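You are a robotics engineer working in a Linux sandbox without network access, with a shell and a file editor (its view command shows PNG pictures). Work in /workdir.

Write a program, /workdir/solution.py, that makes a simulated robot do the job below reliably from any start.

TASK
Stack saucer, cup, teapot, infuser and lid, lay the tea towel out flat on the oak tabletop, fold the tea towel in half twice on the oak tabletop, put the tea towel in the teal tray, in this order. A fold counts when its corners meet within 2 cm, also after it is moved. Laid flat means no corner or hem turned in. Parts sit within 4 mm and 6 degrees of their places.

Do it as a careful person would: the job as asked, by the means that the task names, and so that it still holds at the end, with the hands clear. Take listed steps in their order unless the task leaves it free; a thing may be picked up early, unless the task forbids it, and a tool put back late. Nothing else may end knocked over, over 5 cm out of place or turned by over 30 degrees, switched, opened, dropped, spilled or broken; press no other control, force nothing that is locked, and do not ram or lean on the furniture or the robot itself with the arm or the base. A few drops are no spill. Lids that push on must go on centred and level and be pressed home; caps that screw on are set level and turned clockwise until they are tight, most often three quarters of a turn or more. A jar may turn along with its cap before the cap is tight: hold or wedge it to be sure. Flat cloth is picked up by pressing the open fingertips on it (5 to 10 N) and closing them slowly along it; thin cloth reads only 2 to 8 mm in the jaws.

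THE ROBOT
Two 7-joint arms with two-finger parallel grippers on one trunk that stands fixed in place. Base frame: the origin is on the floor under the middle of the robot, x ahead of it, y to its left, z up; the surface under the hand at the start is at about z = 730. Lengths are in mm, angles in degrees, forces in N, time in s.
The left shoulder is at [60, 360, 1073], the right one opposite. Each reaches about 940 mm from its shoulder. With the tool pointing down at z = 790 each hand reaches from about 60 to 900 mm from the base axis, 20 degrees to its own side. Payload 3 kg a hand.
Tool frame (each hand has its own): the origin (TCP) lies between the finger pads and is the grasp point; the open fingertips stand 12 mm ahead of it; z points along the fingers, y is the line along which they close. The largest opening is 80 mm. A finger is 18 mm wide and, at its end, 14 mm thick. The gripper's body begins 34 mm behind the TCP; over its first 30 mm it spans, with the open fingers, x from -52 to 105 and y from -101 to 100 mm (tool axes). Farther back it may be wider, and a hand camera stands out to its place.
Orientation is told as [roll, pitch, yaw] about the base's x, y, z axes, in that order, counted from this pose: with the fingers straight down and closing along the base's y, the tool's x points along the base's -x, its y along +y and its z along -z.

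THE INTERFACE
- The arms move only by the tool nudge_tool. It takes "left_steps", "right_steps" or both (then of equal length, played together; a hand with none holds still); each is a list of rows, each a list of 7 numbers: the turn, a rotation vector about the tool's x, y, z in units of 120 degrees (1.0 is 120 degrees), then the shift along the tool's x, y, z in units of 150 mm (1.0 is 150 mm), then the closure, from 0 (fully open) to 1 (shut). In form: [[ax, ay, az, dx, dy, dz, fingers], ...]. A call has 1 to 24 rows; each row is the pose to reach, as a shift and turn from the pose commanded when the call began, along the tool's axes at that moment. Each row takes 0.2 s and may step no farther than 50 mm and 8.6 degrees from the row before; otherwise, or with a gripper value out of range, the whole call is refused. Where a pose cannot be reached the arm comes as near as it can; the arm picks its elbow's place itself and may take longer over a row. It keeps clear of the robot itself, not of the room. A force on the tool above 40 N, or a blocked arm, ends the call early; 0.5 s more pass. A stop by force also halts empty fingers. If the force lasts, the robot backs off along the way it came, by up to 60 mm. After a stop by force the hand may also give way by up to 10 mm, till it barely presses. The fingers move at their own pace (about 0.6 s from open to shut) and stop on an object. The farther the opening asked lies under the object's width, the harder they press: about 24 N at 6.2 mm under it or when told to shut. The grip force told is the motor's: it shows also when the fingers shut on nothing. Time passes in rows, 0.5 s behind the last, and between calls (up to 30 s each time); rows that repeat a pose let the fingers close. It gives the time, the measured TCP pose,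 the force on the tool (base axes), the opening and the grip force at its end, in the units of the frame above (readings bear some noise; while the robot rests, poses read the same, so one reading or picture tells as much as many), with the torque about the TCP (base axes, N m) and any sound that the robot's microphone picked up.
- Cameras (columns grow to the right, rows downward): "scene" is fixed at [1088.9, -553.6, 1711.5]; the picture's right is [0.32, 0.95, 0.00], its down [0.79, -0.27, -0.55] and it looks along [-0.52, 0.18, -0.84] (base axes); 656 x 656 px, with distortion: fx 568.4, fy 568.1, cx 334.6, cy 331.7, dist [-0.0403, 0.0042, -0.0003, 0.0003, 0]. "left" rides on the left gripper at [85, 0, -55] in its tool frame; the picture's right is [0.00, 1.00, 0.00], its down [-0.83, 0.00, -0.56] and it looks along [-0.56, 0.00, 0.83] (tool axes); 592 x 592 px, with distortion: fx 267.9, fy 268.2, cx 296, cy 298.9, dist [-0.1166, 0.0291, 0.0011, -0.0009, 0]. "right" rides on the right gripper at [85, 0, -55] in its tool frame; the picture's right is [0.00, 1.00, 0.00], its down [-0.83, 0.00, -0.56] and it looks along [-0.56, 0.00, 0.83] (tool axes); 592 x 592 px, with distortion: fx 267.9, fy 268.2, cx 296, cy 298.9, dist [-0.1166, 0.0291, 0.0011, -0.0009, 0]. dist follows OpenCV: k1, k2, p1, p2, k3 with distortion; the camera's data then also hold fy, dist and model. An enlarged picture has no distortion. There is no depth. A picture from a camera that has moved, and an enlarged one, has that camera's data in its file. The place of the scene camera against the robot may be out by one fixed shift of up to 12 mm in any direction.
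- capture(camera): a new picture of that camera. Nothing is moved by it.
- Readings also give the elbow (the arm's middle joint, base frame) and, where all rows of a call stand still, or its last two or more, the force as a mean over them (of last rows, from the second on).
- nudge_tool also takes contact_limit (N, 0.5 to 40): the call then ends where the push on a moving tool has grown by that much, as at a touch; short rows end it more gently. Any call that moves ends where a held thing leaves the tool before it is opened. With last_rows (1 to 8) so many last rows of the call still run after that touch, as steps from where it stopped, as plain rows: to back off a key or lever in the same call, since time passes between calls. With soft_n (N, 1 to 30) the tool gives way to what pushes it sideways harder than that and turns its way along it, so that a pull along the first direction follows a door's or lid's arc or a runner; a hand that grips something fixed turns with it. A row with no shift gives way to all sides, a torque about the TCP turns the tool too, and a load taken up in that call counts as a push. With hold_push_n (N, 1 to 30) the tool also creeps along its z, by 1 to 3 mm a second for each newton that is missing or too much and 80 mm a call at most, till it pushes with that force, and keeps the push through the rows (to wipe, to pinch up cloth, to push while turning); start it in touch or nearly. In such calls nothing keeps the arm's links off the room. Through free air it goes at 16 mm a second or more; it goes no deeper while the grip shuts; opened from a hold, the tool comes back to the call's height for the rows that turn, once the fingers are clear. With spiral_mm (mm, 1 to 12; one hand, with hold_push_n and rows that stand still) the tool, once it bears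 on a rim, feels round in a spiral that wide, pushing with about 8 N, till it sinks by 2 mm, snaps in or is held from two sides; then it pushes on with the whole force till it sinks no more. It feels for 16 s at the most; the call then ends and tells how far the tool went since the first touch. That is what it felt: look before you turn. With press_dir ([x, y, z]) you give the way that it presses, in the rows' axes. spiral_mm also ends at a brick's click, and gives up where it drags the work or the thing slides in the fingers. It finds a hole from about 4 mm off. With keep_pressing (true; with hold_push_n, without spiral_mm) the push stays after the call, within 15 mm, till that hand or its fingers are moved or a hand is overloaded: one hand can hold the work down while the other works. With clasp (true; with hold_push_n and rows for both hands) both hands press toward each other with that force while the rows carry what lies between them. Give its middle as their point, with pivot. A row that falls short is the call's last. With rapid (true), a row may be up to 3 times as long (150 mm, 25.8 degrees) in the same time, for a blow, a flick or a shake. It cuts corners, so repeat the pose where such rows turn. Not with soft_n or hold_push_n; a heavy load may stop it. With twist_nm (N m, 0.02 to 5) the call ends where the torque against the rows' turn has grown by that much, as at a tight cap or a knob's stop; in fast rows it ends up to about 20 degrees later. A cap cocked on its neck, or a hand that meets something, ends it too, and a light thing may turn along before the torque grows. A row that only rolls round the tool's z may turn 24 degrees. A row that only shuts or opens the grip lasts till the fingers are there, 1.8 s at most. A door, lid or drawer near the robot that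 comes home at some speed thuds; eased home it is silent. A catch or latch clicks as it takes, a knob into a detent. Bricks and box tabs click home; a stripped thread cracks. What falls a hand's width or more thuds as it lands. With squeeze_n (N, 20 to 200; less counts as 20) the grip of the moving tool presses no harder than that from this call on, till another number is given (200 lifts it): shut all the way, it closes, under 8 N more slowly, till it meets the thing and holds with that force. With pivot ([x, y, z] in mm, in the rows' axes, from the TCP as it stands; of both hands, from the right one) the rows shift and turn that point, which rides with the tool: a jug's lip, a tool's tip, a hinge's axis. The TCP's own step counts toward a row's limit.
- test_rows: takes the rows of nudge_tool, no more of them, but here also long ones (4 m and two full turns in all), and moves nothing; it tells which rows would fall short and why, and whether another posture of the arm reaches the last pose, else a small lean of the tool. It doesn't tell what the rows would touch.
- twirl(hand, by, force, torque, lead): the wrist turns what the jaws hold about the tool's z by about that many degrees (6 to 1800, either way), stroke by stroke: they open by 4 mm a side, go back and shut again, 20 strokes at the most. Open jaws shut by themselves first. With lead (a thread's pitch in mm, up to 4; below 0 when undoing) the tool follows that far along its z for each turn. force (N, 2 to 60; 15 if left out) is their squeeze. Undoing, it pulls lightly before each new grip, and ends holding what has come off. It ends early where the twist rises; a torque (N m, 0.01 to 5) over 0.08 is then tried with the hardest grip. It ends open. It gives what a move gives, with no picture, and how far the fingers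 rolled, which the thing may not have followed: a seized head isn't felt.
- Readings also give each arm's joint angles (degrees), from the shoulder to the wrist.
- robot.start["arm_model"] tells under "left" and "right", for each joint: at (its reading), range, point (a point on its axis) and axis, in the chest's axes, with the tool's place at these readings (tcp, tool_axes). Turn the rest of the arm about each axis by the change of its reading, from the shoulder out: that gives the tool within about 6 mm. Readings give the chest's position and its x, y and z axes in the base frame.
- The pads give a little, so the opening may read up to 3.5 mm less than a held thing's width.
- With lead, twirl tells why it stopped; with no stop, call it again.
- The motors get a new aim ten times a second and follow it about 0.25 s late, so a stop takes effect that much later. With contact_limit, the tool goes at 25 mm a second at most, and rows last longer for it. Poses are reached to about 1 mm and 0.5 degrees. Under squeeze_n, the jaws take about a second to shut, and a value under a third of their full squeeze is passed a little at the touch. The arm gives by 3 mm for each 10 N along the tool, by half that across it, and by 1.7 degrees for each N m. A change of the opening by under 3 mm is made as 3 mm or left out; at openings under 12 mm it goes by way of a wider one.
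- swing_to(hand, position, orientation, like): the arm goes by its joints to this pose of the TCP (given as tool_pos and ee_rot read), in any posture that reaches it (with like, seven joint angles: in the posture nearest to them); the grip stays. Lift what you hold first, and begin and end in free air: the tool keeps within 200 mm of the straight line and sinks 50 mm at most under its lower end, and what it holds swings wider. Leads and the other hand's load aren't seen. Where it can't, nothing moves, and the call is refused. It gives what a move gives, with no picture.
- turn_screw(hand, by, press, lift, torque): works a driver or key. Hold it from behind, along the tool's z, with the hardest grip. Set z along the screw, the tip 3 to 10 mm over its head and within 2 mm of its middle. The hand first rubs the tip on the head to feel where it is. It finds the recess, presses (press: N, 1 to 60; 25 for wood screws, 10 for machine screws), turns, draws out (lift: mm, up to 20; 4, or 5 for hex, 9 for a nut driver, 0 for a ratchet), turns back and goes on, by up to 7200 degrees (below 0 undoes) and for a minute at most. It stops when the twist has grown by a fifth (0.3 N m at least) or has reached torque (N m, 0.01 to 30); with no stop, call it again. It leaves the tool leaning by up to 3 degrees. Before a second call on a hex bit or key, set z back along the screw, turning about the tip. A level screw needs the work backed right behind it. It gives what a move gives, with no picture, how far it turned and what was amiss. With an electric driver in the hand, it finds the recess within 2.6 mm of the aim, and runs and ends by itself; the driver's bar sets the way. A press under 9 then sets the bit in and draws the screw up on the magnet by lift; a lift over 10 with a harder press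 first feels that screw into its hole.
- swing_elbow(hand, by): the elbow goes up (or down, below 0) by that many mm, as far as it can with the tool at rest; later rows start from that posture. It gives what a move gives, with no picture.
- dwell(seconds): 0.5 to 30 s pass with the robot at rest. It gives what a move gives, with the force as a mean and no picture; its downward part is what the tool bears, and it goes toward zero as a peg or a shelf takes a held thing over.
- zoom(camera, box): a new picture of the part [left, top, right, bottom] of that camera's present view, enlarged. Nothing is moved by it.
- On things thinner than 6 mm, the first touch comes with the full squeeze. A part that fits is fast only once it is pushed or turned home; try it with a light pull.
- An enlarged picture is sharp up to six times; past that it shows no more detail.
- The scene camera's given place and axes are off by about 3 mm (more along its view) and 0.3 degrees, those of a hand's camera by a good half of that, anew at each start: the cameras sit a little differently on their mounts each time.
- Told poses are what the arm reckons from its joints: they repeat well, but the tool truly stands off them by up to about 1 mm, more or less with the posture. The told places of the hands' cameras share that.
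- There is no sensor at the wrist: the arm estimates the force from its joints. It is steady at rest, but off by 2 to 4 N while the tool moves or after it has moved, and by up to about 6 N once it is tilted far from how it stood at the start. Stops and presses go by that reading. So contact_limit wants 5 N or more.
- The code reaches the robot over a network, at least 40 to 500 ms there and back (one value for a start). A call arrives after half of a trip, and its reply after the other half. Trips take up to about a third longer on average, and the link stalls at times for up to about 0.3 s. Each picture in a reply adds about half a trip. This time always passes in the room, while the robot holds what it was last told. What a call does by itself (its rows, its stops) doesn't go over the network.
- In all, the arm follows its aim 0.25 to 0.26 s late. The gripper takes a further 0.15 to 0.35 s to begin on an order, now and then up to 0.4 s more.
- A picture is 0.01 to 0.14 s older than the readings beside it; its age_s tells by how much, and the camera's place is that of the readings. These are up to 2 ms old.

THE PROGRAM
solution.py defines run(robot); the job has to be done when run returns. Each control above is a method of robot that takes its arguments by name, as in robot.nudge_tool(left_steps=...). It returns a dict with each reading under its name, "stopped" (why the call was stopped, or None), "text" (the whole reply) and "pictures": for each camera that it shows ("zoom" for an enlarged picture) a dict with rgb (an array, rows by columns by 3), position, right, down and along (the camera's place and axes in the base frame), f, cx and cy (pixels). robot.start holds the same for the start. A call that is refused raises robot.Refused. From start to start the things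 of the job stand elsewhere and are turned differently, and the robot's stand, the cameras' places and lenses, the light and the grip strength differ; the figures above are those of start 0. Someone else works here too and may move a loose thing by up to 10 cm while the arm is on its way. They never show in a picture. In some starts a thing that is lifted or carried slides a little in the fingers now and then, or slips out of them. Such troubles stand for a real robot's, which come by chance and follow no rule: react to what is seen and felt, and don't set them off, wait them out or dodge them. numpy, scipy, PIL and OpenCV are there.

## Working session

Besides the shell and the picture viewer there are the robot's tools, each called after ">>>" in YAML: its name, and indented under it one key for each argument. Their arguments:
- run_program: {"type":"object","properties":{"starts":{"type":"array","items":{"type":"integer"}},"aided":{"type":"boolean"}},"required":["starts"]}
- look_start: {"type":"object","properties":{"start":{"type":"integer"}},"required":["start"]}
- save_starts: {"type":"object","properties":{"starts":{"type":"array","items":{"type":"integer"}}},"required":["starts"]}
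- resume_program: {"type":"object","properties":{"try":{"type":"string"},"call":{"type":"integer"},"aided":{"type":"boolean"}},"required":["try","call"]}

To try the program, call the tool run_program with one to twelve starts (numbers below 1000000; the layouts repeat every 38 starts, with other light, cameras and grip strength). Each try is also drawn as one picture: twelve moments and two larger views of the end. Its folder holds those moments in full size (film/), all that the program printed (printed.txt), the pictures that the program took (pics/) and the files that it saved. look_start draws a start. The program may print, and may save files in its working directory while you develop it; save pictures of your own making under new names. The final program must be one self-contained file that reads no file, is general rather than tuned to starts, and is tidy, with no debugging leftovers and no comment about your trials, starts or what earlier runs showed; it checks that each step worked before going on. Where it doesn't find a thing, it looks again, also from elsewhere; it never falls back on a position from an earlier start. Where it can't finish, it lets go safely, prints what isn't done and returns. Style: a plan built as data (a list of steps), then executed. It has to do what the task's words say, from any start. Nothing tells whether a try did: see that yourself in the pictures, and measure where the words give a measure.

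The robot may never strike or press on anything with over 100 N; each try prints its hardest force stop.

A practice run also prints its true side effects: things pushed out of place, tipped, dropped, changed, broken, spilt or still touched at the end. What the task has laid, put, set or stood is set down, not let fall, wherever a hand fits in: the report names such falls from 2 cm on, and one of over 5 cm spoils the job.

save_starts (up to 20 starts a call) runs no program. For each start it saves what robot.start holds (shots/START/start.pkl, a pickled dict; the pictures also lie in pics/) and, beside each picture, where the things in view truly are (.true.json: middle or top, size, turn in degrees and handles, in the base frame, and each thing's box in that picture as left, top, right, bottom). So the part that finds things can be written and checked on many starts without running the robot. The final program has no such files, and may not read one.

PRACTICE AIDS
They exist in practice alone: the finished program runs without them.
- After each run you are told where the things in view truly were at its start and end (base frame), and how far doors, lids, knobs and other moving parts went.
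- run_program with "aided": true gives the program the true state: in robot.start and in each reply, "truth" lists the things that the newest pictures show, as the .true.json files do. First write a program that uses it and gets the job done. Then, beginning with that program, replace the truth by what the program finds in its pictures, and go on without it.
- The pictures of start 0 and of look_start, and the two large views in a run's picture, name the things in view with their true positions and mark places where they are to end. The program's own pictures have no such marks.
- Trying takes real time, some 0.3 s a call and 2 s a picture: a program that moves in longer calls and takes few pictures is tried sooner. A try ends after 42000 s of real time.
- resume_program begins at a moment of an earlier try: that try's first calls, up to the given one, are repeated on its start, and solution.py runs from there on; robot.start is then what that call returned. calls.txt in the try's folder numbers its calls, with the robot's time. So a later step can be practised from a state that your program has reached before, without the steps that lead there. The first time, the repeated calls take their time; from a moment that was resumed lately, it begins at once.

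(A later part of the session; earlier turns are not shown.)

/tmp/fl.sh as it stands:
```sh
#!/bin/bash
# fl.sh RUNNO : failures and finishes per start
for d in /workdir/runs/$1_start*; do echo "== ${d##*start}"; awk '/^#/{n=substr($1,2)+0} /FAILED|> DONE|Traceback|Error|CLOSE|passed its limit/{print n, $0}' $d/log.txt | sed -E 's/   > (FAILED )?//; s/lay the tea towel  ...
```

>>> run_program:
  starts: [608,612,613,640,609,610,611,615,617,620,623,634]
  aided: true

```text
start 608: the program ran to its end; ended at 1824 s after 1051 calls; force stops 1, the hardest at 49 N; side effects: none; picture: runs/072_start608/film.png
truly, at the start (base frame, mm): blue-rimmed saucer middle [385.0, -170.0, 741.0], turned -90.0 degrees; wide teacup middle [520.0, -170.0, 759.0], turned 90.0 degrees; little teapot middle [608.0, -93.0, 770.0], turned -90.0 degrees; tea infuser middle [455.0, -47.0, 758.0], turned -90.0 degrees; teapot lid middle [368.0, -47.0, 748.0], turned -90.0 degrees; tea towel middle [549.0, -422.0, 750.0], its own corners [[488.0, -400.0, 737.0], [448.0, -464.0, 731.0], [528.0, -448.0, 758.0], [670.0, -305.0, 731.0]], 26% lying open; oak tabletop top [561.0, -400.0, 730.0], turned -90.0 degrees; basket top [493.0, -701.0, 734.0], turned -92.0 degrees; wooden tea tray middle [490.0, -122.0, 737.0], turned -90.0 degrees; teal tray middle [493.0, -701.0, 747.0], turned -92.0 degrees
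truly, at the end (base frame, mm): blue-rimmed saucer middle [385.0, -170.0, 741.0], turned -90.0 degrees; wide teacup middle [371.0, -168.0, 764.0], turned 179.0 degrees; little teapot middle [384.0, -168.0, 817.0], turned 178.0 degrees; tea infuser middle [384.0, -166.0, 837.0], turned -134.0 degrees; teapot lid middle [383.0, -165.0, 869.0], turned -89.0 degrees; tea towel middle [467.0, -403.0, 752.0], its own corners [[445.0, -355.0, 733.0], [579.0, -457.0, 733.0], [367.0, -347.0, 731.0], [537.0, -430.0, 762.0]], 19% lying open; oak tabletop top [561.0, -400.0, 730.0], turned -90.0 degrees; basket top [493.0, -702.0, 734.0], turned -92.0 degrees; teal tray middle [493.0, -702.0, 747.0], turned -92.0 degrees
truly, parts that move: coffee mill drawer slides from 0 (shut) to 70 (open) mm: -0 at the start, -0 to -0 on the way, -0 at the end; coffee mill crank turns from 0 (shut) to 360 (open) degrees: -0 at the start, -0 to -0 on the way, -0 at the end
Not done: lay the tea towel out flat
Not done: fold the tea towel in half
Not done: fold the tea towel in half again
Not done: put the tea towel in the teal tray

start 612: the program ran to its end; ended at 1694 s after 986 calls; force stops 2, the hardest at 50 N; side effects: none; picture: runs/072_start612/film.png
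truly, at the start (base frame, mm): blue-rimmed saucer middle [435.0, -170.0, 741.0], turned -90.0 degrees; wide teacup middle [570.0, -170.0, 759.0], turned 90.0 degrees; little teapot middle [658.0, -94.0, 770.0], turned -90.0 degrees; tea infuser middle [505.0, -47.0, 758.0], turned -90.0 degrees; teapot lid middle [418.0, -47.0, 748.0], turned -90.0 degrees; tea towel middle [591.0, -403.0, 752.0], its own corners [[519.0, -380.0, 735.0], [491.0, -450.0, 731.0], [581.0, -465.0, 762.0], [677.0, -289.0, 731.0]], 21% lying open; oak tabletop top [611.0, -400.0, 730.0], turned -90.0 degrees; basket top [490.0, -695.0, 734.0], turned -95.0 degrees; wooden tea tray middle [540.0, -122.0, 737.0], turned -90.0 degrees; teal tray middle [490.0, -695.0, 747.0], turned -95.0 degrees
truly, at the end (base frame, mm): blue-rimmed saucer middle [431.0, -169.0, 741.0], turned -90.0 degrees; wide teacup middle [416.0, -167.0, 764.0], turned 177.0 degrees; little teapot middle [429.0, -168.0, 817.0], turned 177.0 degrees; tea infuser middle [428.0, -166.0, 837.0], turned -134.0 degrees; teapot lid middle [427.0, -166.0, 869.0], turned -88.0 degrees; tea towel middle [532.0, -408.0, 731.0], its own corners [[336.0, -266.0, 734.0], [331.0, -538.0, 739.0], [726.0, -549.0, 738.0], [709.0, -299.0, 744.0]], 100% lying open; oak tabletop top [611.0, -400.0, 730.0], turned -90.0 degrees; basket top [490.0, -695.0, 734.0], turned -95.0 degrees; teal tray middle [490.0, -695.0, 747.0], turned -95.0 degrees
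truly, parts that move: coffee mill drawer slides from 0 (shut) to 70 (open) mm: -0 at the start, -0 to -0 on the way, -0 at the end; coffee mill crank turns from 0 (shut) to 360 (open) degrees: -0 at the start, -0 to -0 on the way, -0 at the end
Not done: lay the tea towel out flat
Not done: fold the tea towel in half
Not done: fold the tea towel in half again
Not done: put the tea towel in the teal tray

start 613: the program ran to its end; ended at 1589 s after 900 calls; force stops 0; side effects: none; picture: runs/072_start613/film.png
truly, at the start (base frame, mm): blue-rimmed saucer middle [435.0, -170.0, 741.0], turned -90.0 degrees; wide teacup middle [570.0, -170.0, 759.0], turned 90.0 degrees; little teapot middle [658.0, -93.0, 770.0], turned -90.0 degrees; tea infuser middle [505.0, -47.0, 758.0], turned -90.0 degrees; teapot lid middle [418.0, -47.0, 748.0], turned -90.0 degrees; tea towel middle [579.0, -414.0, 753.0], its own corners [[542.0, -364.0, 732.0], [471.0, -417.0, 731.0], [526.0, -453.0, 768.0], [708.0, -379.0, 749.0]], 22% lying open; oak tabletop top [611.0, -400.0, 730.0], turned -90.0 degrees; basket top [543.0, -700.0, 734.0], turned -89.0 degrees; wooden tea tray middle [540.0, -122.0, 737.0], turned -90.0 degrees; teal tray middle [543.0, -700.0, 747.0], turned -89.0 degrees; pepper mill middle [1000.0, 110.0, 960.0], turned 0.0 degrees; coffee mill middle [1040.0, -130.0, 982.0], turned 0.0 degrees
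truly, at the end (base frame, mm): blue-rimmed saucer middle [435.0, -170.0, 741.0], turned -90.0 degrees; wide teacup middle [420.0, -171.0, 764.0], turned -179.0 degrees; little teapot middle [434.0, -171.0, 817.0], turned 1.0 degrees; tea infuser middle [435.0, -171.0, 837.0], turned -135.0 degrees; teapot lid middle [436.0, -171.0, 869.0], turned -90.0 degrees; tea towel middle [597.0, -406.0, 743.0], its own corners [[534.0, -453.0, 731.0], [500.0, -469.0, 733.0], [473.0, -457.0, 733.0], [600.0, -478.0, 731.0]], 27% lying open; oak tabletop top [611.0, -400.0, 730.0], turned -90.0 degrees; basket top [543.0, -700.0, 734.0], turned -89.0 degrees; teal tray middle [543.0, -700.0, 747.0], turned -89.0 degrees
truly, parts that move: coffee mill drawer slides from 0 (shut) to 70 (open) mm: -0 at the start, -0 to -0 on the way, -0 at the end
Not done: lay the tea towel out flat
Not done: fold the tea towel in half
Not done: fold the tea towel in half again
Not done: put the tea towel in the teal tray

start 640: the program ran to its end; ended at 1725 s after 1023 calls; force stops 2, the hardest at 50 N; side effects: none; picture: runs/072_start640/film.png
truly, at the start (base frame, mm): blue-rimmed saucer middle [324.0, -133.0, 741.0], turned -86.0 degrees; wide teacup middle [459.0, -124.0, 759.0], turned 94.0 degrees; little teapot middle [544.0, 5.0, 771.0], turned 4.0 degrees; tea infuser middle [385.0, -6.0, 758.0], turned -86.0 degrees; teapot lid middle [299.0, -12.0, 748.0], turned -86.0 degrees; tea towel middle [474.0, -356.0, 747.0], its own corners [[418.0, -342.0, 735.0], [388.0, -444.0, 738.0], [404.0, -369.0, 766.0], [535.0, -228.0, 731.0]], 30% lying open; oak tabletop top [511.0, -350.0, 730.0], turned -90.0 degrees; basket top [416.0, -652.0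, 734.0], turned -86.0 degrees; coffee mill middle [940.0, -80.0, 982.0], turned 0.0 degrees; coffee mill drawer middle [940.0, -107.0, 944.0], slid to -0.0 (shut 0.0, open 70.0); pepper mill middle [900.0, 160.0, 960.0], turned 0.0 degrees; wooden tea tray middle [426.0, -78.0, 737.0], turned -86.0 degrees; coffee mill crank middle [998.0, -80.0, 1088.0], turned to -0.0 degrees (shut 0.0, open 360.0); teal tray middle [416.0, -652.0, 747.0], turned -86.0 degrees
truly, at the end (base frame, mm): blue-rimmed saucer middle [326.0, -126.0, 741.0], turned -87.0 degrees; wide teacup middle [312.0, -125.0, 764.0], turned -179.0 degrees; little teapot middle [326.0, -124.0, 817.0], turned 177.0 degrees; tea infuser middle [327.0, -122.0, 837.0], turned -85.0 degrees; teapot lid middle [327.0, -121.0, 869.0], turned -86.0 degrees; tea towel middle [407.0, -450.0, 734.0], its own corners [[483.0, -368.0, 735.0], [491.0, -369.0, 734.0], [498.0, -383.0, 735.0], [492.0, -376.0, 732.0]], 27% lying open; oak tabletop top [511.0, -350.0, 730.0], turned -90.0 degrees; basket top [416.0, -652.0, 734.0], turned -86.0 degrees; teal tray middle [416.0, -652.0, 747.0], turned -86.0 degrees
truly, parts that move: coffee mill drawer slides from 0 (shut) to 70 (open) mm: -0 at the start, -0 to -0 on the way, -0 at the end; coffee mill crank turns from 0 (shut) to 360 (open) degrees: -0 at the start, -0 to -0 on the way, -0 at the end
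Not done: lay the tea towel out flat
Not done: fold the tea towel in half
Not done: fold the tea towel in half again
Not done: put the tea towel in the teal tray

start 609: the program ran to its end; ended at 1811 s after 977 calls; force stops 0; side effects: none; picture: runs/072_start609/film.png
truly, at the start (base frame, mm): blue-rimmed saucer middle [531.0, 170.0, 741.0], turned -88.0 degrees; wide teacup middle [665.0, 174.0, 759.0], turned 92.0 degrees; little teapot middle [751.0, 253.0, 770.0], turned -88.0 degrees; tea infuser middle [597.0, 295.0, 758.0], turned -88.0 degrees; teapot lid middle [510.0, 292.0, 748.0], turned -88.0 degrees; tea towel middle [680.0, -69.0, 749.0], its own corners [[616.0, -49.0, 731.0], [600.0, -128.0, 740.0], [612.0, -90.0, 790.0], [763.0, 44.0, 731.0]], 27% lying open; oak tabletop top [711.0, -50.0, 730.0], turned -90.0 degrees; basket top [643.0, -353.0, 734.0], turned -91.0 degrees; teal tray middle [643.0, -353.0, 747.0], turned -91.0 degrees; wooden tea tray middle [634.0, 221.0, 737.0], turned -88.0 degrees
truly, at the end (base frame, mm): blue-rimmed saucer middle [537.0, 170.0, 741.0], turned -89.0 degrees; wide teacup middle [524.0, 168.0, 764.0], turned -175.0 degrees; little teapot middle [538.0, 169.0, 817.0], turned -176.0 degrees; tea infuser middle [537.0, 169.0, 837.0], turned -89.0 degrees; teapot lid middle [537.0, 169.0, 869.0], turned -88.0 degrees; tea towel middle [610.0, -91.0, 744.0], its own corners [[700.0, 5.0, 731.0], [669.0, -121.0, 731.0], [586.0, -34.0, 737.0], [561.0, -40.0, 781.0]], 29% lying open; oak tabletop top [711.0, -50.0, 730.0], turned -90.0 degrees; basket top [643.0, -353.0, 734.0], turned -91.0 degrees
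truly, parts that move: coffee mill drawer slides from 0 (shut) to 70 (open) mm: -0 at the start, -0 to -0 on the way, -0 at the end
Not done: lay the tea towel out flat
Not done: fold the tea towel in half
Not done: fold the tea towel in half again
Not done: put the tea towel in the teal tray

start 610: the program ran to its end; ended at 1692 s after 844 calls; force stops 0; side effects: none; picture: runs/072_start610/film.png
truly, at the start (base frame, mm): blue-rimmed saucer middle [357.0, 117.0, 741.0], turned -45.0 degrees; wide teacup middle [453.0, 212.0, 759.0], turned 135.0 degrees; little teapot middle [461.0, 328.0, 770.0], turned -45.0 degrees; tea infuser middle [320.0, 253.0, 758.0], turned -45.0 degrees; teapot lid middle [258.0, 192.0, 748.0], turned -45.0 degrees; tea towel middle [583.0, 57.0, 748.0], its own corners [[528.0, 14.0, 734.0], [580.0, -61.0, 749.0], [606.0, 34.0, 790.0], [547.0, 201.0, 731.0]], 24% lying open; oak tabletop top [644.0, 78.0, 730.0], turned -45.0 degrees; basket top [783.0, -198.0, 734.0], turned -43.0 degrees; wooden tea tray middle [397.0, 225.0, 737.0], turned -45.0 degrees; coffee mill middle [757.0, 573.0, 982.0], turned 45.0 degrees; coffee mill drawer middle [776.0, 554.0, 944.0], slid to -0.0 (shut 0.0, open 70.0); teal tray middle [783.0, -198.0, 747.0], turned -43.0 degrees
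truly, at the end (base frame, mm): blue-rimmed saucer middle [363.0, 122.0, 741.0], turned -45.0 degrees; wide teacup middle [352.0, 114.0, 764.0], turned -140.0 degrees; little teapot middle [362.0, 123.0, 817.0], turned -140.0 degrees; tea infuser middle [362.0, 124.0, 837.0], turned -45.0 degrees; teapot lid middle [362.0, 124.0, 869.0], turned -45.0 degrees; tea towel middle [633.0, -55.0, 734.0], its own corners [[522.0, -84.0, 739.0], [527.0, -85.0, 731.0], [517.0, -67.0, 731.0], [526.0, -78.0, 738.0]], 27% lying open; oak tabletop top [644.0, 78.0, 730.0], turned -45.0 degrees; basket top [783.0, -198.0, 734.0], turned -43.0 degrees; pepper mill middle [559.0, 714.0, 960.0], turned 45.0 degrees
truly, parts that move: coffee mill drawer slides from 0 (shut) to 70 (open) mm: -0 at the start, -0 to -0 on the way, -0 at the end
Not done: lay the tea towel out flat
Not done: fold the tea towel in half
Not done: fold the tea towel in half again
Not done: put the tea towel in the teal tray

start 611: the program ran to its end; ended at 1701 s after 886 calls; force stops 0; side effects: none; picture: runs/072_start611/film.png
truly, at the start (base frame, mm): blue-rimmed saucer middle [435.0, 180.0, 741.0], turned -90.0 degrees; wide teacup middle [570.0, 180.0, 759.0], turned 90.0 degrees; little teapot middle [658.0, 257.0, 770.0], turned -90.0 degrees; tea infuser middle [505.0, 303.0, 758.0], turned -90.0 degrees; teapot lid middle [418.0, 303.0, 748.0], turned -90.0 degrees; tea towel middle [617.0, -49.0, 748.0], its own corners [[552.0, -31.0, 731.0], [529.0, -118.0, 742.0], [539.0, -50.0, 770.0], [708.0, 47.0, 731.0]], 29% lying open; oak tabletop top [611.0, -50.0, 730.0], turned -90.0 degrees; basket top [537.0, -345.0, 734.0], turned -93.0 degrees;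 teal tray middle [537.0, -345.0, 747.0], turned -93.0 degrees; wooden tea tray middle [540.0, 228.0, 737.0], turned -90.0 degrees
truly, at the end (base frame, mm): blue-rimmed saucer middle [435.0, 181.0, 741.0], turned -90.0 degrees; wide teacup middle [421.0, 183.0, 764.0], turned 177.0 degrees; little teapot middle [434.0, 181.0, 817.0], turned -3.0 degrees; tea infuser middle [435.0, 180.0, 837.0], turned -90.0 degrees; teapot lid middle [434.0, 180.0, 869.0], turned -90.0 degrees; tea towel middle [503.0, -24.0, 746.0], its own corners [[582.0, 10.0, 735.0], [545.0, -106.0, 751.0], [578.0, -82.0, 735.0], [583.0, 19.0, 734.0]], 21% lying open; oak tabletop top [611.0, -50.0, 730.0], turned -90.0 degrees; basket top [537.0, -345.0, 734.0], turned -93.0 degrees
truly, parts that move: coffee mill drawer slides from 0 (shut) to 70 (open) mm: -0 at the start, -0 to -0 on the way, -0 at the end; coffee mill crank turns from 0 (shut) to 360 (open) degrees: -0 at the start, -0 to -0 on the way, -0 at the end
Not done: lay the tea towel out flat
Not done: fold the tea towel in half
Not done: fold the tea towel in half again
Not done: put the tea towel in the teal tray

start 615: the program ran to its end; ended at 1419 s after 805 calls; force stops 0; side effects: none; picture: runs/072_start615/film.png
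truly, at the start (base frame, mm): blue-rimmed saucer middle [485.0, 230.0, 741.0], turned -90.0 degrees; wide teacup middle [620.0, 230.0, 759.0], turned 90.0 degrees; little teapot middle [708.0, 306.0, 770.0], turned -90.0 degrees; tea infuser middle [555.0, 353.0, 758.0], turned -90.0 degrees; teapot lid middle [468.0, 353.0, 748.0], turned -90.0 degrees; tea towel middle [563.0, -14.0, 751.0], its own corners [[523.0, -12.0, 731.0], [498.0, -100.0, 731.0], [528.0, -78.0, 798.0], [597.0, 124.0, 731.0]], 25% lying open; oak tabletop top [661.0, 0.0, 730.0], turned -90.0 degrees; basket top [622.0, -304.0, 734.0], turned -93.0 degrees; wooden tea tray middle [590.0, 278.0, 737.0], turned -90.0 degrees; teal tray middle [622.0, -304.0, 747.0], turned -93.0 degrees
truly, at the end (base frame, mm): blue-rimmed saucer middle [485.0, 230.0, 741.0], turned -90.0 degrees; wide teacup middle [470.0, 228.0, 764.0], turned -176.0 degrees; little teapot middle [483.0, 229.0, 817.0], turned -177.0 degrees; tea infuser middle [484.0, 230.0, 837.0], turned -90.0 degrees; teapot lid middle [484.0, 230.0, 869.0], turned -90.0 degrees; tea towel middle [568.0, -40.0, 747.0], its own corners [[580.0, -14.0, 753.0], [531.0, -8.0, 742.0], [663.0, -19.0, 731.0], [645.0, -58.0, 737.0]], 23% lying open; oak tabletop top [661.0, 0.0, 730.0], turned -90.0 degrees; basket top [620.0, -304.0, 734.0], turned -93.0 degrees
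truly, parts that move: coffee mill drawer slides from 0 (shut) to 70 (open) mm: -0 at the start, -0 to -0 on the way, -0 at the end; coffee mill crank turns from 0 (shut) to 360 (open) degrees: -0 at the start, -0 to -0 on the way, -0 at the end
Not done: lay the tea towel out flat
Not done: fold the tea towel in half
Not done: fold the tea towel in half again
Not done: put the tea towel in the teal tray

start 617: the program ran to its end; ended at 1618 s after 917 calls; force stops 0; side effects: none; picture: runs/072_start617/film.png
truly, at the start (base frame, mm): blue-rimmed saucer middle [392.0, 81.0, 741.0], turned -45.0 degrees; wide teacup middle [488.0, 177.0, 759.0], turned 135.0 degrees; little teapot middle [496.0, 293.0, 770.0], turned -45.0 degrees; tea infuser middle [355.0, 218.0, 758.0], turned -45.0 degrees; teapot lid middle [293.0, 156.0, 748.0], turned -45.0 degrees; tea towel middle [660.0, 25.0, 748.0], its own corners [[592.0, -4.0, 736.0], [619.0, -82.0, 735.0], [700.0, -25.0, 761.0], [654.0, 120.0, 731.0]], 24% lying open; oak tabletop top [680.0, 43.0, 730.0], turned -45.0 degrees; basket top [825.0, -234.0, 734.0], turned -44.0 degrees; wooden tea tray middle [433.0, 190.0, 737.0], turned -45.0 degrees; teal tray middle [825.0, -234.0, 747.0], turned -44.0 degrees; pepper mill middle [594.0, 679.0, 960.0], turned 45.0 degrees; coffee mill middle [792.0, 537.0, 982.0], turned 45.0 degrees; coffee mill drawer middle [811.0, 518.0, 944.0], slid to -0.0 (shut 0.0, open 70.0); pepper mill crank middle [619.0, 704.0, 1044.0], turned to 0.0 degrees (shut 0.0, open 360.0); coffee mill crank middle [833.0, 578.0, 1088.0], turned to -0.0 degrees (shut 0.0, open 360.0)
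truly, at the end (base frame, mm): blue-rimmed saucer middle [399.0, 86.0, 741.0], turned -43.0 degrees; wide teacup middle [389.0, 78.0, 764.0], turned -138.0 degrees; little teapot middle [399.0, 89.0, 817.0], turned -136.0 degrees; tea infuser middle [398.0, 88.0, 837.0], turned -40.0 degrees; teapot lid middle [398.0, 89.0, 869.0], turned -45.0 degrees; tea towel middle [678.0, -85.0, 735.0], its own corners [[563.0, -95.0, 731.0], [564.0, -94.0, 733.0], [565.0, -112.0, 741.0], [578.0, -134.0, 731.0]], 27% lying open; oak tabletop top [680.0, 43.0, 730.0], turned -45.0 degrees; basket top [825.0, -234.0, 734.0], turned -44.0 degrees; pepper mill middle [594.0, 679.0, 960.0], turned 45.0 degrees; pepper mill crank middle [619.0, 704.0, 1044.0], turned to 0.0 degrees (shut 0.0, open 360.0)
truly, parts that move: coffee mill drawer slides from 0 (shut) to 70 (open) mm: -0 at the start, -0 to -0 on the way, -0 at the end; pepper mill crank turns from 0 (shut) to 360 (open) degrees: 0 at the start, 0 to 0 on the way, 0 at the end; coffee mill crank turns from 0 (shut) to 360 (open) degrees: -0 at the start, -0 to -0 on the way, -0 at the end
Not done: lay the tea towel out flat
Not done: fold the tea towel in half
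Not done: fold the tea towel in half again
Not done: put the tea towel in the teal tray

start 620: the program ran to its end; ended at 1518 s after 902 calls; force stops 1, the hardest at 62 N; side effects: ts basket was pushed out of place; picture: runs/072_start620/film.png
truly, at the start (base frame, mm): blue-rimmed saucer middle [392.0, 152.0, 741.0], turned -45.0 degrees; wide teacup middle [488.0, 248.0, 759.0], turned 135.0 degrees; little teapot middle [496.0, 364.0, 770.0], turned -45.0 degrees; tea infuser middle [355.0, 288.0, 758.0], turned -45.0 degrees; teapot lid middle [293.0, 227.0, 748.0], turned -45.0 degrees; tea towel middle [610.0, 62.0, 748.0], its own corners [[541.0, 33.0, 731.0], [546.0, -38.0, 731.0], [641.0, -14.0, 759.0], [624.0, 179.0, 752.0]], 24% lying open; oak tabletop top [680.0, 114.0, 730.0], turned -45.0 degrees; basket top [817.0, -166.0, 734.0], turned -47.0 degrees; wooden tea tray middle [433.0, 260.0, 737.0], turned -45.0 degrees; teal tray middle [817.0, -166.0, 747.0], turned -47.0 degrees; coffee mill drawer middle [811.0, 589.0, 944.0], slid to -0.0 (shut 0.0, open 70.0); coffee mill middle [792.0, 608.0, 982.0], turned 45.0 degrees
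truly, at the end (base frame, mm): blue-rimmed saucer middle [392.0, 152.0, 741.0], turned -45.0 degrees; wide teacup middle [383.0, 141.0, 764.0], turned -135.0 degrees; little teapot middle [392.0, 150.0, 817.0], turned 47.0 degrees; tea infuser middle [390.0, 151.0, 837.0], turned -46.0 degrees; teapot lid middle [390.0, 151.0, 869.0], turned -93.0 degrees; tea towel middle [697.0, 70.0, 756.0], its own corners [[750.0, 40.0, 731.0], [759.0, 120.0, 731.0], [574.0, -13.0, 735.0], [627.0, 68.0, 731.0]], 19% lying open; oak tabletop top [680.0, 114.0, 730.0], turned -45.0 degrees; basket top [599.0, -80.0, 734.0], turned -6.0 degrees; pepper mill middle [594.0, 750.0, 960.0], turned 45.0 degrees; pepper mill crank middle [619.0, 774.0, 1044.0], turned to 0.0 degrees (shut 0.0, open 360.0)
truly, parts that move: coffee mill drawer slides from 0 (shut) to 70 (open) mm: -0 at the start, -0 to -0 on the way, -0 at the end; pepper mill crank turns from 0 (shut) to 360 (open) degrees: 0 at the start, 0 to 0 on the way, 0 at the end; coffee mill crank turns from 0 (shut) to 360 (open) degrees: -0 at the start, -0 to -0 on the way, -0 at the end
Not done: lay the tea towel out flat
Not done: fold the tea towel in half
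Not done: fold the tea towel in half again
Not done: put the tea towel in the teal tray

start 623: the program ran to its end; ended at 1694 s after 1050 calls; force stops 0; side effects: none; picture: runs/072_start623/film.png
truly, at the start (base frame, mm): blue-rimmed saucer middle [414.0, 166.0, 741.0], turned -92.0 degrees; wide teacup middle [549.0, 160.0, 759.0], turned 88.0 degrees; little teapot middle [740.0, 212.0, 769.0], turned 54.0 degrees; tea infuser middle [489.0, 286.0, 758.0], turned -92.0 degrees; teapot lid middle [402.0, 289.0, 748.0], turned -92.0 degrees; tea towel middle [527.0, -35.0, 750.0], its own corners [[473.0, -10.0, 731.0], [429.0, -97.0, 744.0], [514.0, -85.0, 774.0], [612.0, 63.0, 731.0]], 26% lying open; oak tabletop top [611.0, -50.0, 730.0], turned -90.0 degrees; basket top [533.0, -353.0, 734.0], turned -93.0 degrees; wooden tea tray middle [521.0, 209.0, 737.0], turned -92.0 degrees; teal tray middle [533.0, -353.0, 747.0], turned -93.0 degrees
truly, at the end (base frame, mm): blue-rimmed saucer middle [414.0, 166.0, 741.0], turned -92.0 degrees; wide teacup middle [399.0, 165.0, 764.0], turned -177.0 degrees; little teapot middle [413.0, 165.0, 817.0], turned -177.0 degrees; tea infuser middle [412.0, 165.0, 837.0], turned -92.0 degrees; teapot lid middle [412.0, 166.0, 869.0], turned -92.0 degrees; tea towel middle [553.0, -100.0, 749.0], its own corners [[645.0, -61.0, 731.0], [520.0, -115.0, 731.0], [581.0, -107.0, 751.0], [486.0, -48.0, 733.0]], 22% lying open; oak tabletop top [611.0, -50.0, 730.0], turned -90.0 degrees; basket top [533.0, -353.0, 734.0], turned -93.0 degrees
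truly, parts that move: coffee mill drawer slides from 0 (shut) to 70 (open) mm: -0 at the start, -0 to -0 on the way, -0 at the end; coffee mill crank turns from 0 (shut) to 360 (open) degrees: -0 at the start, -0 to -0 on the way, -0 at the end
Not done: lay the tea towel out flat
Not done: fold the tea towel in half
Not done: fold the tea towel in half again
Not done: put the tea towel in the teal tray

start 634: the program ran to its end; ended at 1961 s after 980 calls; force stops 0; side effects: none; picture: runs/072_start634/film.png
truly, at the start (base frame, mm): blue-rimmed saucer middle [332.0, 182.0, 741.0], turned -91.0 degrees; wide teacup middle [467.0, 179.0, 759.0], turned 89.0 degrees; little teapot middle [556.0, 253.0, 770.0], turned -91.0 degrees; tea infuser middle [405.0, 304.0, 758.0], turned -91.0 degrees; teapot lid middle [318.0, 306.0, 748.0], turned -91.0 degrees; tea towel middle [415.0, -70.0, 750.0], its own corners [[339.0, -57.0, 732.0], [306.0, -119.0, 733.0], [409.0, -115.0, 754.0], [488.0, 39.0, 731.0]], 23% lying open; oak tabletop top [511.0, -50.0, 730.0], turned -90.0 degrees; basket top [436.0, -351.0, 734.0], turned -90.0 degrees; wooden tea tray middle [438.0, 228.0, 737.0], turned -91.0 degrees; teal tray middle [436.0, -351.0, 747.0], turned -90.0 degrees
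truly, at the end (base frame, mm): blue-rimmed saucer middle [340.0, 182.0, 741.0], turned -90.0 degrees; wide teacup middle [326.0, 180.0, 764.0], turned 179.0 degrees; little teapot middle [341.0, 179.0, 817.0], turned 0.0 degrees; tea infuser middle [342.0, 179.0, 837.0], turned -136.0 degrees; teapot lid middle [343.0, 179.0, 869.0], turned -136.0 degrees; tea towel middle [435.0, -147.0, 734.0], its own corners [[340.0, -79.0, 732.0], [344.0, -79.0, 731.0], [341.0, -95.0, 731.0], [345.0, -91.0, 746.0]], 27% lying open; oak tabletop top [511.0, -50.0, 730.0], turned -90.0 degrees; basket top [436.0, -351.0, 734.0], turned -90.0 degrees
truly, parts that move: coffee mill drawer slides from 0 (shut) to 70 (open) mm: -0 at the start, -0 to -0 on the way, -0 at the end; coffee mill crank turns from 0 (shut) to 360 (open) degrees: -0 at the start, -0 to -0 on the way, -0 at the end; pepper mill crank turns from 0 (shut) to 360 (open) degrees: 0 at the start, 0 to 0 on the way, 0 at the end
Not done: lay the tea towel out flat
Not done: fold the tea towel in half
Not done: fold the tea towel in half again
Not done: put the tea towel in the teal tray
```

```bash
cd /workdir; bash /tmp/fl.sh 072 | cut -c1-1500
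```

```text
== 608
205 FLAT a corner or hem of tw is turned in 355|225 FLAT tw was not gripped by both hands 397|391 SPIKE L 49|454 DONE 790|721 DONE 1231|730 FLAT tw was not gripped 1250|933 FOLD again tw slipped out of the fingers 1622|1037 FLAT tw's next corner did not show 1792
== 609
331 DONE 585|639 TRAY tw's edges do not meet 1157|870 FOLD again tw's middle line was not gripped 1587|961 FLAT tw slipped out of the fingers 1775
== 610
95 put the infuser in the teapot the infuser did not go into the teapot 187|384 FOLD again tw's middle line was not gripped 750|602 FOLD again tw's middle line was not gripped 1207|826 TRAY the hands do not get to tw 1649|839 FLAT tw was not gripped 1681
== 611
324 DONE 643|546 TRAY tw's edges do not meet 1085|655 FLAT tw did not hang open 1286|761 FLAT tw did not hang open 1471|871 FLAT tw did not hang open 1668
== 612
61 stand the teapot on the cup the teapot slipped out of the fingers 91|92 stand the teapot on the cup the teapot was not gripped 131|140 put the infuser in the teapot the infuser slipped out of the fingers 205|247 FLAT tw's next corner did not show 380|356 FOLD tw's edges do not meet 570|430 FLAT a corner or hem of tw is turned in 700|477 FLAT a corner or hem of tw is turned in 784|558 FLAT a corner or hem of tw is turned in 924|578 FLAT tw was not gripped by both hands 963|596 FLAT tw was not gripped by both hands 1008|680 FLAT a corner or hem of tw is turned in 1150|755 FLAT a corner or hem of tw is turned in 1278|771 SPIKE R 50|772 SPIKE R 48|804 FLAT a corner or hem of tw is turned in 1372|824 FLAT tw was not gripped by both hands 1412|896 FLAT a corner or hem of tw is turned in 1534|983 FLAT a corner or hem of tw is turned in 1686
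== 613
120 put the lid on the infuser the lid did not go into the infuser 215|162 FLAT tw was not gripped 289|264 FLAT no way was found to spread tw 463|298 FLAT tw's next corner did not show 525|386 FLAT the hanging corner was not gripped 663|516 FOLD again the hands do not get to tw 916|741 FOLD again the way of the left hand was barred 1329|760 FLAT tw was not gripped 1368|773 FLAT tw was not gripped 1388|884 FLAT tw did not hang open 1560
== 615
319 DONE 529|328 FLAT tw was not gripped 546|447 FLAT tw did not open on the table 777|474 FLAT tw's next corner did not show 821|661 FOLD again tw's edges do not meet 1171|690 FLAT the lower end of the hanging towel was not found 1225|792 FLAT tw's next corner did not show 1389
== 617
238 FLAT a corner or hem of tw is turned in 422|405 TRAY the hands do not get to tw 729|461 FLAT the hanging corner was not gripped 826|619 TRAY tw's edges do not meet 1109|656 FLAT tw slipped out of the fingers 1175|914 TRAY the hands do not get to tw 1609
== 620
116 put the lid on the infuser the lid was not gripped 187|374 FOLD again tw's middle line was not gripped 628|522 FOLD again tw's edges do not meet 886|602 FLAT tw's next corner did not show 1013|631 FLAT tw's next corner did not show 1063|651 FLAT the hanging corner was not gripped 1096|675 FLAT the hanging corner was not gripped 1133|683 SPIKE L 62|769 FLAT tw did not open on the table 1291|795 FLAT the hanging corner was not gripped 1326|820 FLAT the hanging corner was not gripped 1364|890 FLAT tw did not open on the table 1492
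== 623
84 put the infuser in the teapot the infuser was not gripped 125|399 FOLD again tw's middle line was not gripped 639|401 FLAT the way of the right hand was barred 643|414 FLAT tw was not gripped 667|654 FOLD again tw's middle line was not gripped 1063|656 FLAT the way of the right hand was barred 1067|713 FLAT the hanging corner was not gripped 1152|732 FLAT the hanging corner was not gripped 1182|978 TRAY the hands do not get to tw 1576|1038 FLAT tw's next corner did not show 1669
== 634
342 TRAY tw does not lie inside the tray 654|511 FOLD again tw's edges do not meet 1006|657 FOLD tw's edges do not meet 1285|737 FLAT tw did not open on the table 1465|809 FLAT a corner or hem of tw is turned in 1607|977 TRAY tw does not lie inside the tray 1952
== 640
254 SPIKE L 50|255 SPIKE L 48|375 TRAY the hands do not get to tw 622|537 FOLD tw's edges do not meet 891|748 DONE 1249|1020 TRAY the hands do not get to tw 1716
```

```bash
cd /workdir; for f in runs/072_start*/log.txt; do echo "== ${f:14:3}"; awk '/^#/{n=substr($1,2)+0} /STEP put the tea/{on=1} /STEP lay/{on=0} on && /> (pinch|reach|MISS (scoop|tray|slid)|tray \[|FAILED|VARIANT|DONE)/{print n $0} /> VARIANT/{v=$3} /STEP put the tea/{print "V" v}' $f | grep -v VARIANT | sed -E 's/TRUE.*//; s/, /,/g; s/,2\.0\]/]/g; s/   > / /; s/MISS (scoop|tray|slid).*max ([0-9]+).*/\1=\2/; s/put the tea towel in the teal tray//; s/\.[0-9]+([],) ]|$)/\1/g; s/ +/ /g' | paste -sd'|' | sed 's/|V/\nV/g' | cut -c1-520; done
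```

```text
== 608
VA|414 reach 0 35 ((r [-100,-72] 31 30))|427 slid=13|430 reach 0 19 ((r [-63,-146] -1 0))|439 pinch 5 ((5 2)) |440 pinch 2 ((3 6)) |441 scoop=13|452 tray [-99,-63] [108,88] [143,202] [6,4,7,2] 5 |453 tray=12|454 DONE 790
VB|686 reach 0 136 ((r [-188,-81] -75 30))|699 slid=15|699 reach 0 29 ((r [-69,-141] -4 10))|707 pinch 5 ((5 13)) |708 scoop=15|719 tray [-96,-75] [119,92] [142,201] [4,4,4,2] 2 |720 tray=13|721 DONE 1231
== 609
VB|295 reach 0 1 ((r [-30,-37] -253 0))|309 slid=14|309 reach 0 14 ((r [-61,-140] -179 0))|317 pinch 5 ((5 17)) |318 scoop=14|329 tray [-101,-76] [105,70] [143,203] [4,2,3,2] 1 |330 tray=14|331 DONE 585
VA|587 reach 0 1 ((r [-30,-40] -253 0))|601 slid=15|601 reach 0 14 ((r [-59,-143] -178 0))|609 pinch 5 ((4 0)) |611 pinch 2 ((2 30)) |612 scoop=15|620 reach 0 50 ((r [-56,-157] 2 10))|628 pinch 5 ((4 0)) |630 pinch 2 ((2 31)) |631 scoop=15|639 FAILED the towel's edges do not meet 1157
== 610
VA|756 reach 0 0 ((l [-41,-49] -84 0))|770 slid=21|772 reach 0 14 ((r [-108,-128] 3 0))|780 pinch 5 ((5 0)) |781 pinch 2 ((2 0)) |782 scoop=23|790 reach 0 15 ((r [-107,-130] 2 0))|798 pinch 5 ((4 0)) |799 pinch 2 ((2 0)) |800 scoop=23|808 reach 0 38 ((r [-106,-142] 2 0))|816 pinch 5 ((4 0)) |817 pinch 2 ((2 0)) |818 scoop=24|826 FAILED the hands do not get to the towel 1649
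== 611
VB|287 reach 0 1 ((r [45,-67] -269 0))|301 slid=15|301 reach 0 14 ((r [-58,-137] -182 0))|309 pinch 5 ((5 1)) |310 pinch 2 ((4 10)) |311 scoop=16|322 tray [-102,-69] [103,86] [145,200] [4,2,2,3] 3 |323 tray=14|324 DONE 643
VA|514 reach 0 1 ((r [56,-73] -264 0))|528 slid=19|528 reach 0 14 ((r [-58,-141] -182 0))|536 pinch 5 ((5 0)) |537 pinch 2 ((0 0)) |538 scoop=19|546 FAILED the towel's edges do not meet 1085
== 612

== 613

== 615
VB|282 reach 0 0 ((l [26,-25] 1 0))|295 slid=25|297 reach 0 11 ((r [-29,-138] -2 0))|305 pinch 5 ((5 14)) |306 scoop=24|317 tray [-100,-69] [108,86] [142,201] [3,3,3,1] 3 |318 tray=15|319 DONE 529
== 617
VB|351 reach 0 0 ((l [-28,-59] -78 0))|368 slid=30|368 reach 0 15 ((r [-94,-134] 1 0))|377 pinch 5 ((4 0)) |378 pinch 2 ((7 0)) |379 scoop=29|387 reach 0 21 ((r [-92,-141] 3 0))|395 pinch 5 ((5 0)) |396 pinch 2 ((1 0)) |397 scoop=29|405 FAILED the hands do not get to the towel 729
VB|587 reach 0 0 ((r [-50,-51] -265 0))|600 slid=43|600 reach 0 15 ((r [-90,-134] 2 0))|608 pinch 5 ((4 0)) |610 pinch 2 ((2 40)) |611 scoop=41|619 FAILED the towel's edges do not meet 1109
VB|862 reach 0 0 ((r [-51,-54] -265 0))|875 slid=43|875 reach 0 15 ((r [-91,-135] 0 0))|884 pinch 5 ((5 0)) |886 pinch 2 ((2 40)) |887 scoop=43|895 reach 0 28 ((r [-93,-143] 0 0))|903 pinch 5 ((4 0)) |905 pinch 2 ((2 40)) |906 scoop=42|914 FAILED the hands do not get to the towel 1609
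== 620

== 623
VB|906 reach 0 1 ((r [27,-69] -269 0))|920 slid=32|920 reach 0 14 ((r [-67,-137] -181 0))|928 pinch 5 ((5 0)) |930 pinch 2 ((1 42)) |931 scoop=33|939 reach 0 15 ((r [-66,-144] -1 0))|947 pinch 5 ((4 0)) |949 pinch 2 ((1 41)) |950 scoop=33|958 reach 0 40 ((r [-66,-152] -181 0))|966 pinch 5 ((4 0)) |969 pinch 2 ((1 41)) |970 scoop=33|978 FAILED the hands do not get to the towel 1576
== 634
VA|303 reach 0 0 ((l [23,-15] -14 0))|316 slid=15|316 reach 0 14 ((l [-92,-143] -180 0))|325 pinch 5 ((5 10)) |326 scoop=35|341 tray [-96,126] [102,281] [148,195] [4,9,8,4] 8 |342 tray=36|342 FAILED the towel does not lie inside the tray 654
VA|939 reach 0 0 ((l [25,-8] -16 0))|952 slid=18|952 reach 0 14 ((l [-92,-142] -179 0))|961 pinch 5 ((5 6)) |962 scoop=18|976 tray [-99,134] [101,277] [140,198] [5,3,4,3] 3 |977 tray=19|977 FAILED the towel does not lie inside the tray 1952
== 640
VA|322 reach 0 223 ((r [-73,-80] 15 30))|335 slid=18|335 reach 0 159 ((r [-105,-145] 5 10))|343 pinch 5 ((5 0)) |344 pinch 2 ((3 5)) |345 scoop=16|356 reach 0 168 ((r [-107,-153] 2 10))|365 pinch 5 ((5 0)) |366 pinch 2 ((3 0)) |367 scoop=17|375 FAILED the hands do not get to the towel 622
VA|709 reach 0 224 ((r [-74,-77] 14 30))|722 slid=16|722 reach 0 89 ((r [-105,-141] 5 30))|732 pinch 5 ((5 2)) |733 pinch 2 ((4 8)) |734 scoop=15|746 tray [-85,-66] [122,88] [144,201] [3,3,2,2] 2 |747 tray=10|748 DONE 1249
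VB|970 reach 0 165 ((r [-10,15] -255 30))|984 slid=20|984 reach 0 74 ((r [-102,-138] 6 30))|992 pinch 5 ((5 0)) |993 pinch 2 ((1 0)) |994 scoop=21|1002 reach 0 126 ((r [-99,-149] 7 20))|1010 pinch 5 ((4 0)) |1011 pinch 2 ((2 0)) |1012 scoop=21|1020 FAILED the hands do not get to the towel 1716
```

```bash
cd /workdir; cat dev/job.py
```

```text
# ---------------------------------------------------------------- the workplace

RANKS = np.array([0, 1, 2, 3, 5, 7, 10, 15, 22, 32, 50, 80, 120, 200])


class Failed(Exception):
    """A step did not come out as it should."""


class Stuck(Failed):
    """The arms find no way to go on from where they are."""


class Lost(Failed):
    """A thing is nowhere on the table, so trying again is of no use."""


class Job:
    """The robot together with what it has found out about the table."""

    def __init__(self, robot):
        self.rig = Rig(robot)
        self.table = self.tray = self.tea_tray = None
        self.placings, self.homes, self.under = {}, {}, {}
        self.towel = self.outline = self.crease = None
        self.cornered, self.rounds, self.respread, self.winding = set(), 0, 0, 0.0
        self.failures = []

    def holds(self, hand):
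        return self.rig.gap[hand] < 13.0 and self.rig.width(hand) > 0.6

    def free_hands(self):
        return [hand for hand in HANDS if not self.holds(hand)]

    def posts(self, skip=()):
        """What stands on the table, as upright cylinders: x, y, radius, top."""
        posts = [(0.0, 0.0, 0.0, 0.0)]
        for part, placing in self.placings.items():
            if part not in skip:
                posts.append((*placing.foot[:2], part.radius, placing.foot[2] + part.height))
                posts += [(*(placing.foot + bearing(placing.handle) * r)[:2], 8.0, placing.foot[2] + h + 6.0)
                          for r, h in part.limbs]
        for frame, half, height in ((self.tray, TRAY_HALF, TRAY_RIM), (self.tea_tray, TEA_TRAY_HALF, TEA_TRAY_RIM)):
            if frame:
                rim = frame.grid(*half, half[0] / 8)
                posts += [(*p[:2], 6.0, TABLE_Z + height) for p in (*rim[0], *rim[-1], *rim[:, 0], *rim[:, -1])]
        return np.array(posts)

    def clearance(self, p, axes, gap, posts):
        """How far the hand stays from the posts, from the table and from whatever lies beyond its far edge."""
        points = hand_points(p, axes, gap)
        beside = norm(points[:, None, :2] - posts[:, :2]) - posts[:, 2]
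        room = min(np.maximum(beside, points[:, None, 2] - posts[:, 3]).min(),
                   points[-len(HAND_BODY):, 2].min() - TABLE_Z)
        return min(room, TABLE_HALF[0] - self.table.local(points)[:, 0].max()) if self.table else room

    def pose_cost(self, hand, p, axes, gap, posts):
        """The arm's strain in a pose plus a cost for coming near anything, the other arm included if it is busy."""
        cost = strain(hand, p, axes)
        if cost < IMPOSSIBLE:
            room = self.clearance(p, axes, gap, posts)
            cost += 10.0 * lacking(room, 25.0) + (room < 4.0) * IMPOSSIBLE
            arm = posed_balls(other(hand), *self.rig.aim[other(hand)])
            balls = posed_balls(hand, p, axes)
            cost += crowding(balls, arm if self.holds(other(hand)) else arm[-1:]) + column_cost(balls)
        return cost

    def turn_cost(self, hand, p, axes):
        """A small cost for the turn of the wrist that the way to a pose takes."""
        here, now = self.rig.aim[hand]
        return abs(wrist_roll(hand, p, yaw_of(axes)) - wrist_roll(hand, here, yaw_of(now))) / 30.0

    def way(self, hand, p, axes, gap):
        """The poses of the lowest way to a pose that passes over everything."""
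        here, now = self.rig.aim[hand]
        posts = self.posts()
        for floor in np.arange(TABLE_Z + 60.0, TABLE_Z + 330.0, 40.0):
            start, goal = ((at_height(q, max(q[2], floor)), r) for q, r in ((here, now), (p, axes)))
            poses = self.rig.route(hand, start, goal, gap, 8)
            if all(self.clearance(q, r, OPEN, posts) > 25.0 for q, r, _ in poses):
                break
        return [start, *self.rig.route(hand, start, goal, gap), (p, axes)]

    def legs_to(self, goals):
        """The legs that take empty hands to poses, given as {hand: (position, axes, gap)}."""
        ways = {hand: self.way(hand, *goal) for hand, goal in goals.items()}
        return [dict(zip(ways, poses), rows=0) for poses in zip(*ways.values())] + [{hand: () for hand in goals}]

    def go(self, goals):
        if not self.rig.play(self.legs_to(goals), persist=2):
            raise Stuck("the way of the " + " and the ".join(goals) + " hand was barred")

    def go_to_best(self, options):
        """Takes a hand to the cheapest option (cost, hand, position, axes) that a dry run finds a way to."""
        options = sorted((option for option in options if option[0] < IMPOSSIBLE), key=lambda option: option[0])
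        for rank in RANKS[RANKS < len(options)]:
            _, hand, p, axes = options[rank]
            self.park(other(hand))
            if self.rig.can(self.legs_to({hand: (p, axes, OPEN)})):
                self.go({hand: (p, axes, OPEN)})
                return hand
        raise Failed("no hand gets to where it could look from")

    def park(self, *hands):
        """Takes those of these hands that are free out of the way, and brings an elbow back that has drifted."""
        goals = {}
        for hand in self.free_hands():
            self.rig.unflip(hand)
        for hand in hands:
            angle = 50.0 if hand == "left" else -50.0
            p = at_height(SHOULDER[hand] + bearing(angle) * 350.0, 1090.0)
            if not self.holds(hand) and norm(self.rig.aim[hand][0] - p) > 20.0:
                goals[hand] = (p, tool_axes(angle), OPEN)
        for _ in range(3):
            if not goals or self.rig.can(self.legs_to(goals)):
                break
            self.rig.raise_elbows(*HANDS)
            for hand in self.free_hands():
                self.back_away(hand)
        if goals:
            self.rig.play(self.legs_to(goals), persist=3)
        for hand, (p, axes, _) in goals.items():
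            if norm(self.rig.aim[hand][0] - p) > 200.0:
                raise Stuck("the way of the %s hand was barred" % hand)
            if norm(self.rig.aim[hand][0] - p) > 5.0 or self.rig.twisted(hand):
                self.rig.swing(hand, p, axes, EASY_POSTURE)

    def back_away(self, hand):
        """Moves a hand a little, the way that takes its arm farthest from the other one."""
        rig, posts, options = self.rig, self.posts(), []
        (p, axes), arm = rig.aim[hand], posed_balls(other(hand), *self.rig.aim[other(hand)])
        room = min(self.clearance(p, axes, rig.gap[hand], posts) - 1.0, 20.0)
        for angle, far, up in product(np.arange(0.0, 360.0, 30.0), (70.0, 130.0), (0.0, 60.0, 140.0)):
            q = p + bearing(angle) * far + UP * up
            pose = (q, axes if far < 100.0 else leant_for_reach(hand, q, yaw_of(axes)))
            rows = [row[hand] for row in rig.samples([{hand: pose}], 30.0, 15.0)]
            if all(self.clearance(*row, posts) > room for row in rows):
                options.append((strain(hand, *pose) - np.mean([arm_gap(posed_balls(hand, *row[:2]), arm) for row in rows]), pose))
        options.sort(key=lambda option: option[0])
        for rank in RANKS[RANKS < len(options)]:
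            if rig.can([{hand: options[rank][1]}]):
                rig.move(hand, options[rank][1])
                return

    def look(self, target, distance):
        """A picture of a point from above, by the hand that gets there best."""
        posts, options = self.posts(), []
        for hand, yaw, lean in product(self.free_hands(), np.arange(0.0, 360.0, 20.0), (-17.0, -8.0, 0.0, 10.0, 20.0, 30.0)):
            axes = tool_axes(yaw, lean)
            p = target - axes @ (unit((-0.3, 0.0, 1.0)) * distance + CAMERA_AT)
            cost = self.pose_cost(hand, p, axes, OPEN, posts) + self.turn_cost(hand, p, axes) + (lean + 17.0) / 2
            options.append((cost + norm(p - self.rig.aim[hand][0]) / 60.0, hand, p, axes))
        return self.capture(self.go_to_best(options))

    def hover(self, target, distance, hands=HANDS, last=None):
        """Takes a hand over a point, so that its wrist can turn half round there, to about the yaw last."""
        posts, options = self.posts(), []
        for hand, yaw, lean in product(hands, np.arange(0.0, 360.0, 15.0), (0.0, -12.0, 12.0, -24.0, 24.0)):
            pair = [tool_axes(yaw + half_turn, lean, azimuth(hand, target)) for half_turn in (180.0, 0.0)]
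            p = target - pair[0][:, 2] * distance
            cost = sum(self.pose_cost(hand, p, axes, OPEN, posts) for axes in pair) + abs(lean)
            cost += self.turn_cost(hand, p, pair[0]) + (0.0 if last is None else abs(wrap(yaw - last)) / 10.0)
            options.append((cost + norm(p - self.rig.aim[hand][0]) / 60.0, hand, p, pair[0]))
        return self.go_to_best(options)

    def turn_half_round(self, hand):
        """Two looks half a turn apart cancel how the camera sits on its mount."""
        p, axes = self.rig.aim[hand]
        roll = np.copysign(90.0, wrist_roll(hand, p, yaw_of(axes)))
        self.rig.move(hand, (p, axes @ turn(UP, roll)), (p, axes @ turn(UP, 2 * roll)), (), swing=20.0)

    def capture(self, camera):
        """A picture in white light; a camera's first one of the tabletop tells its colour cast."""
        view = self.rig.capture(camera)
        if self.table and camera not in self.rig.cast:
            cast = colour_cast(view, self.table)
            if cast is not None:
                self.rig.cast[camera] = cast
                view.tones -= cast
        return view


def see_tray(job):
    """Finds the teal tray again, since it may have been moved."""
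    views = []
    for place in (job.tray.centre, job.table.at(-60.0, -220.0), job.table.at(60.0, -240.0)):
        views.append(job.look(place, 400.0))
        tray = find_tray(views, job.table, tealness, TRAY_HALF, TRAY_RIM)
        if tray:
            note('tray seen', tray, job.tray)
            job.tray = tray
            return
    raise Failed("the teal tray was not found")


def survey(job):
    """Finds the table, the trays and the tea things."""
    rig = job.rig
    views = [rig.view(camera, picture) for camera, picture in rig.robot.start["pictures"].items()]
    job.table = job.table or find_table(views)
    if job.table is None:
        job.park(*HANDS)
        views += [rig.capture("scene")] + [job.look(np.array([520.0, y, TABLE_Z]), 420.0) for y in (-250.0, 250.0)]
        job.table = find_table(views)
    if job.table is None:
        raise Failed("the table was not found")
    views = [job.look(job.table.at(-60.0, v), 400.0) for v in (-220.0, 240.0)]
    job.table = find_table(views + [rig.view("scene", rig.robot.start["pictures"]["scene"])]) or job.table
    for u, v in ((40.0, 280.0), (-60.0, 0.0), (-150.0, 300.0), (60.0, -240.0)):
        views.append(job.look(job.table.at(u, v), 370.0))
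        job.tray = find_tray(views, job.table, tealness, TRAY_HALF, TRAY_RIM)
        job.tea_tray = find_tray(views, job.table, brownness, TEA_TRAY_HALF, TEA_TRAY_RIM)
        job.placings = search_parts(views, PARTS, job.table)
        if job.tray and job.tea_tray and len(job.placings) == len(PARTS):
            break
    else:
        raise Failed("a tray or one of the tea things was not found")
    for part in (CUP, TEAPOT):
        job.placings[part].handle = handle_heading(views, part, job.placings[part])
    job.capture("scene")
    job.towel = job.table.at(-60.0, 0.0)
```

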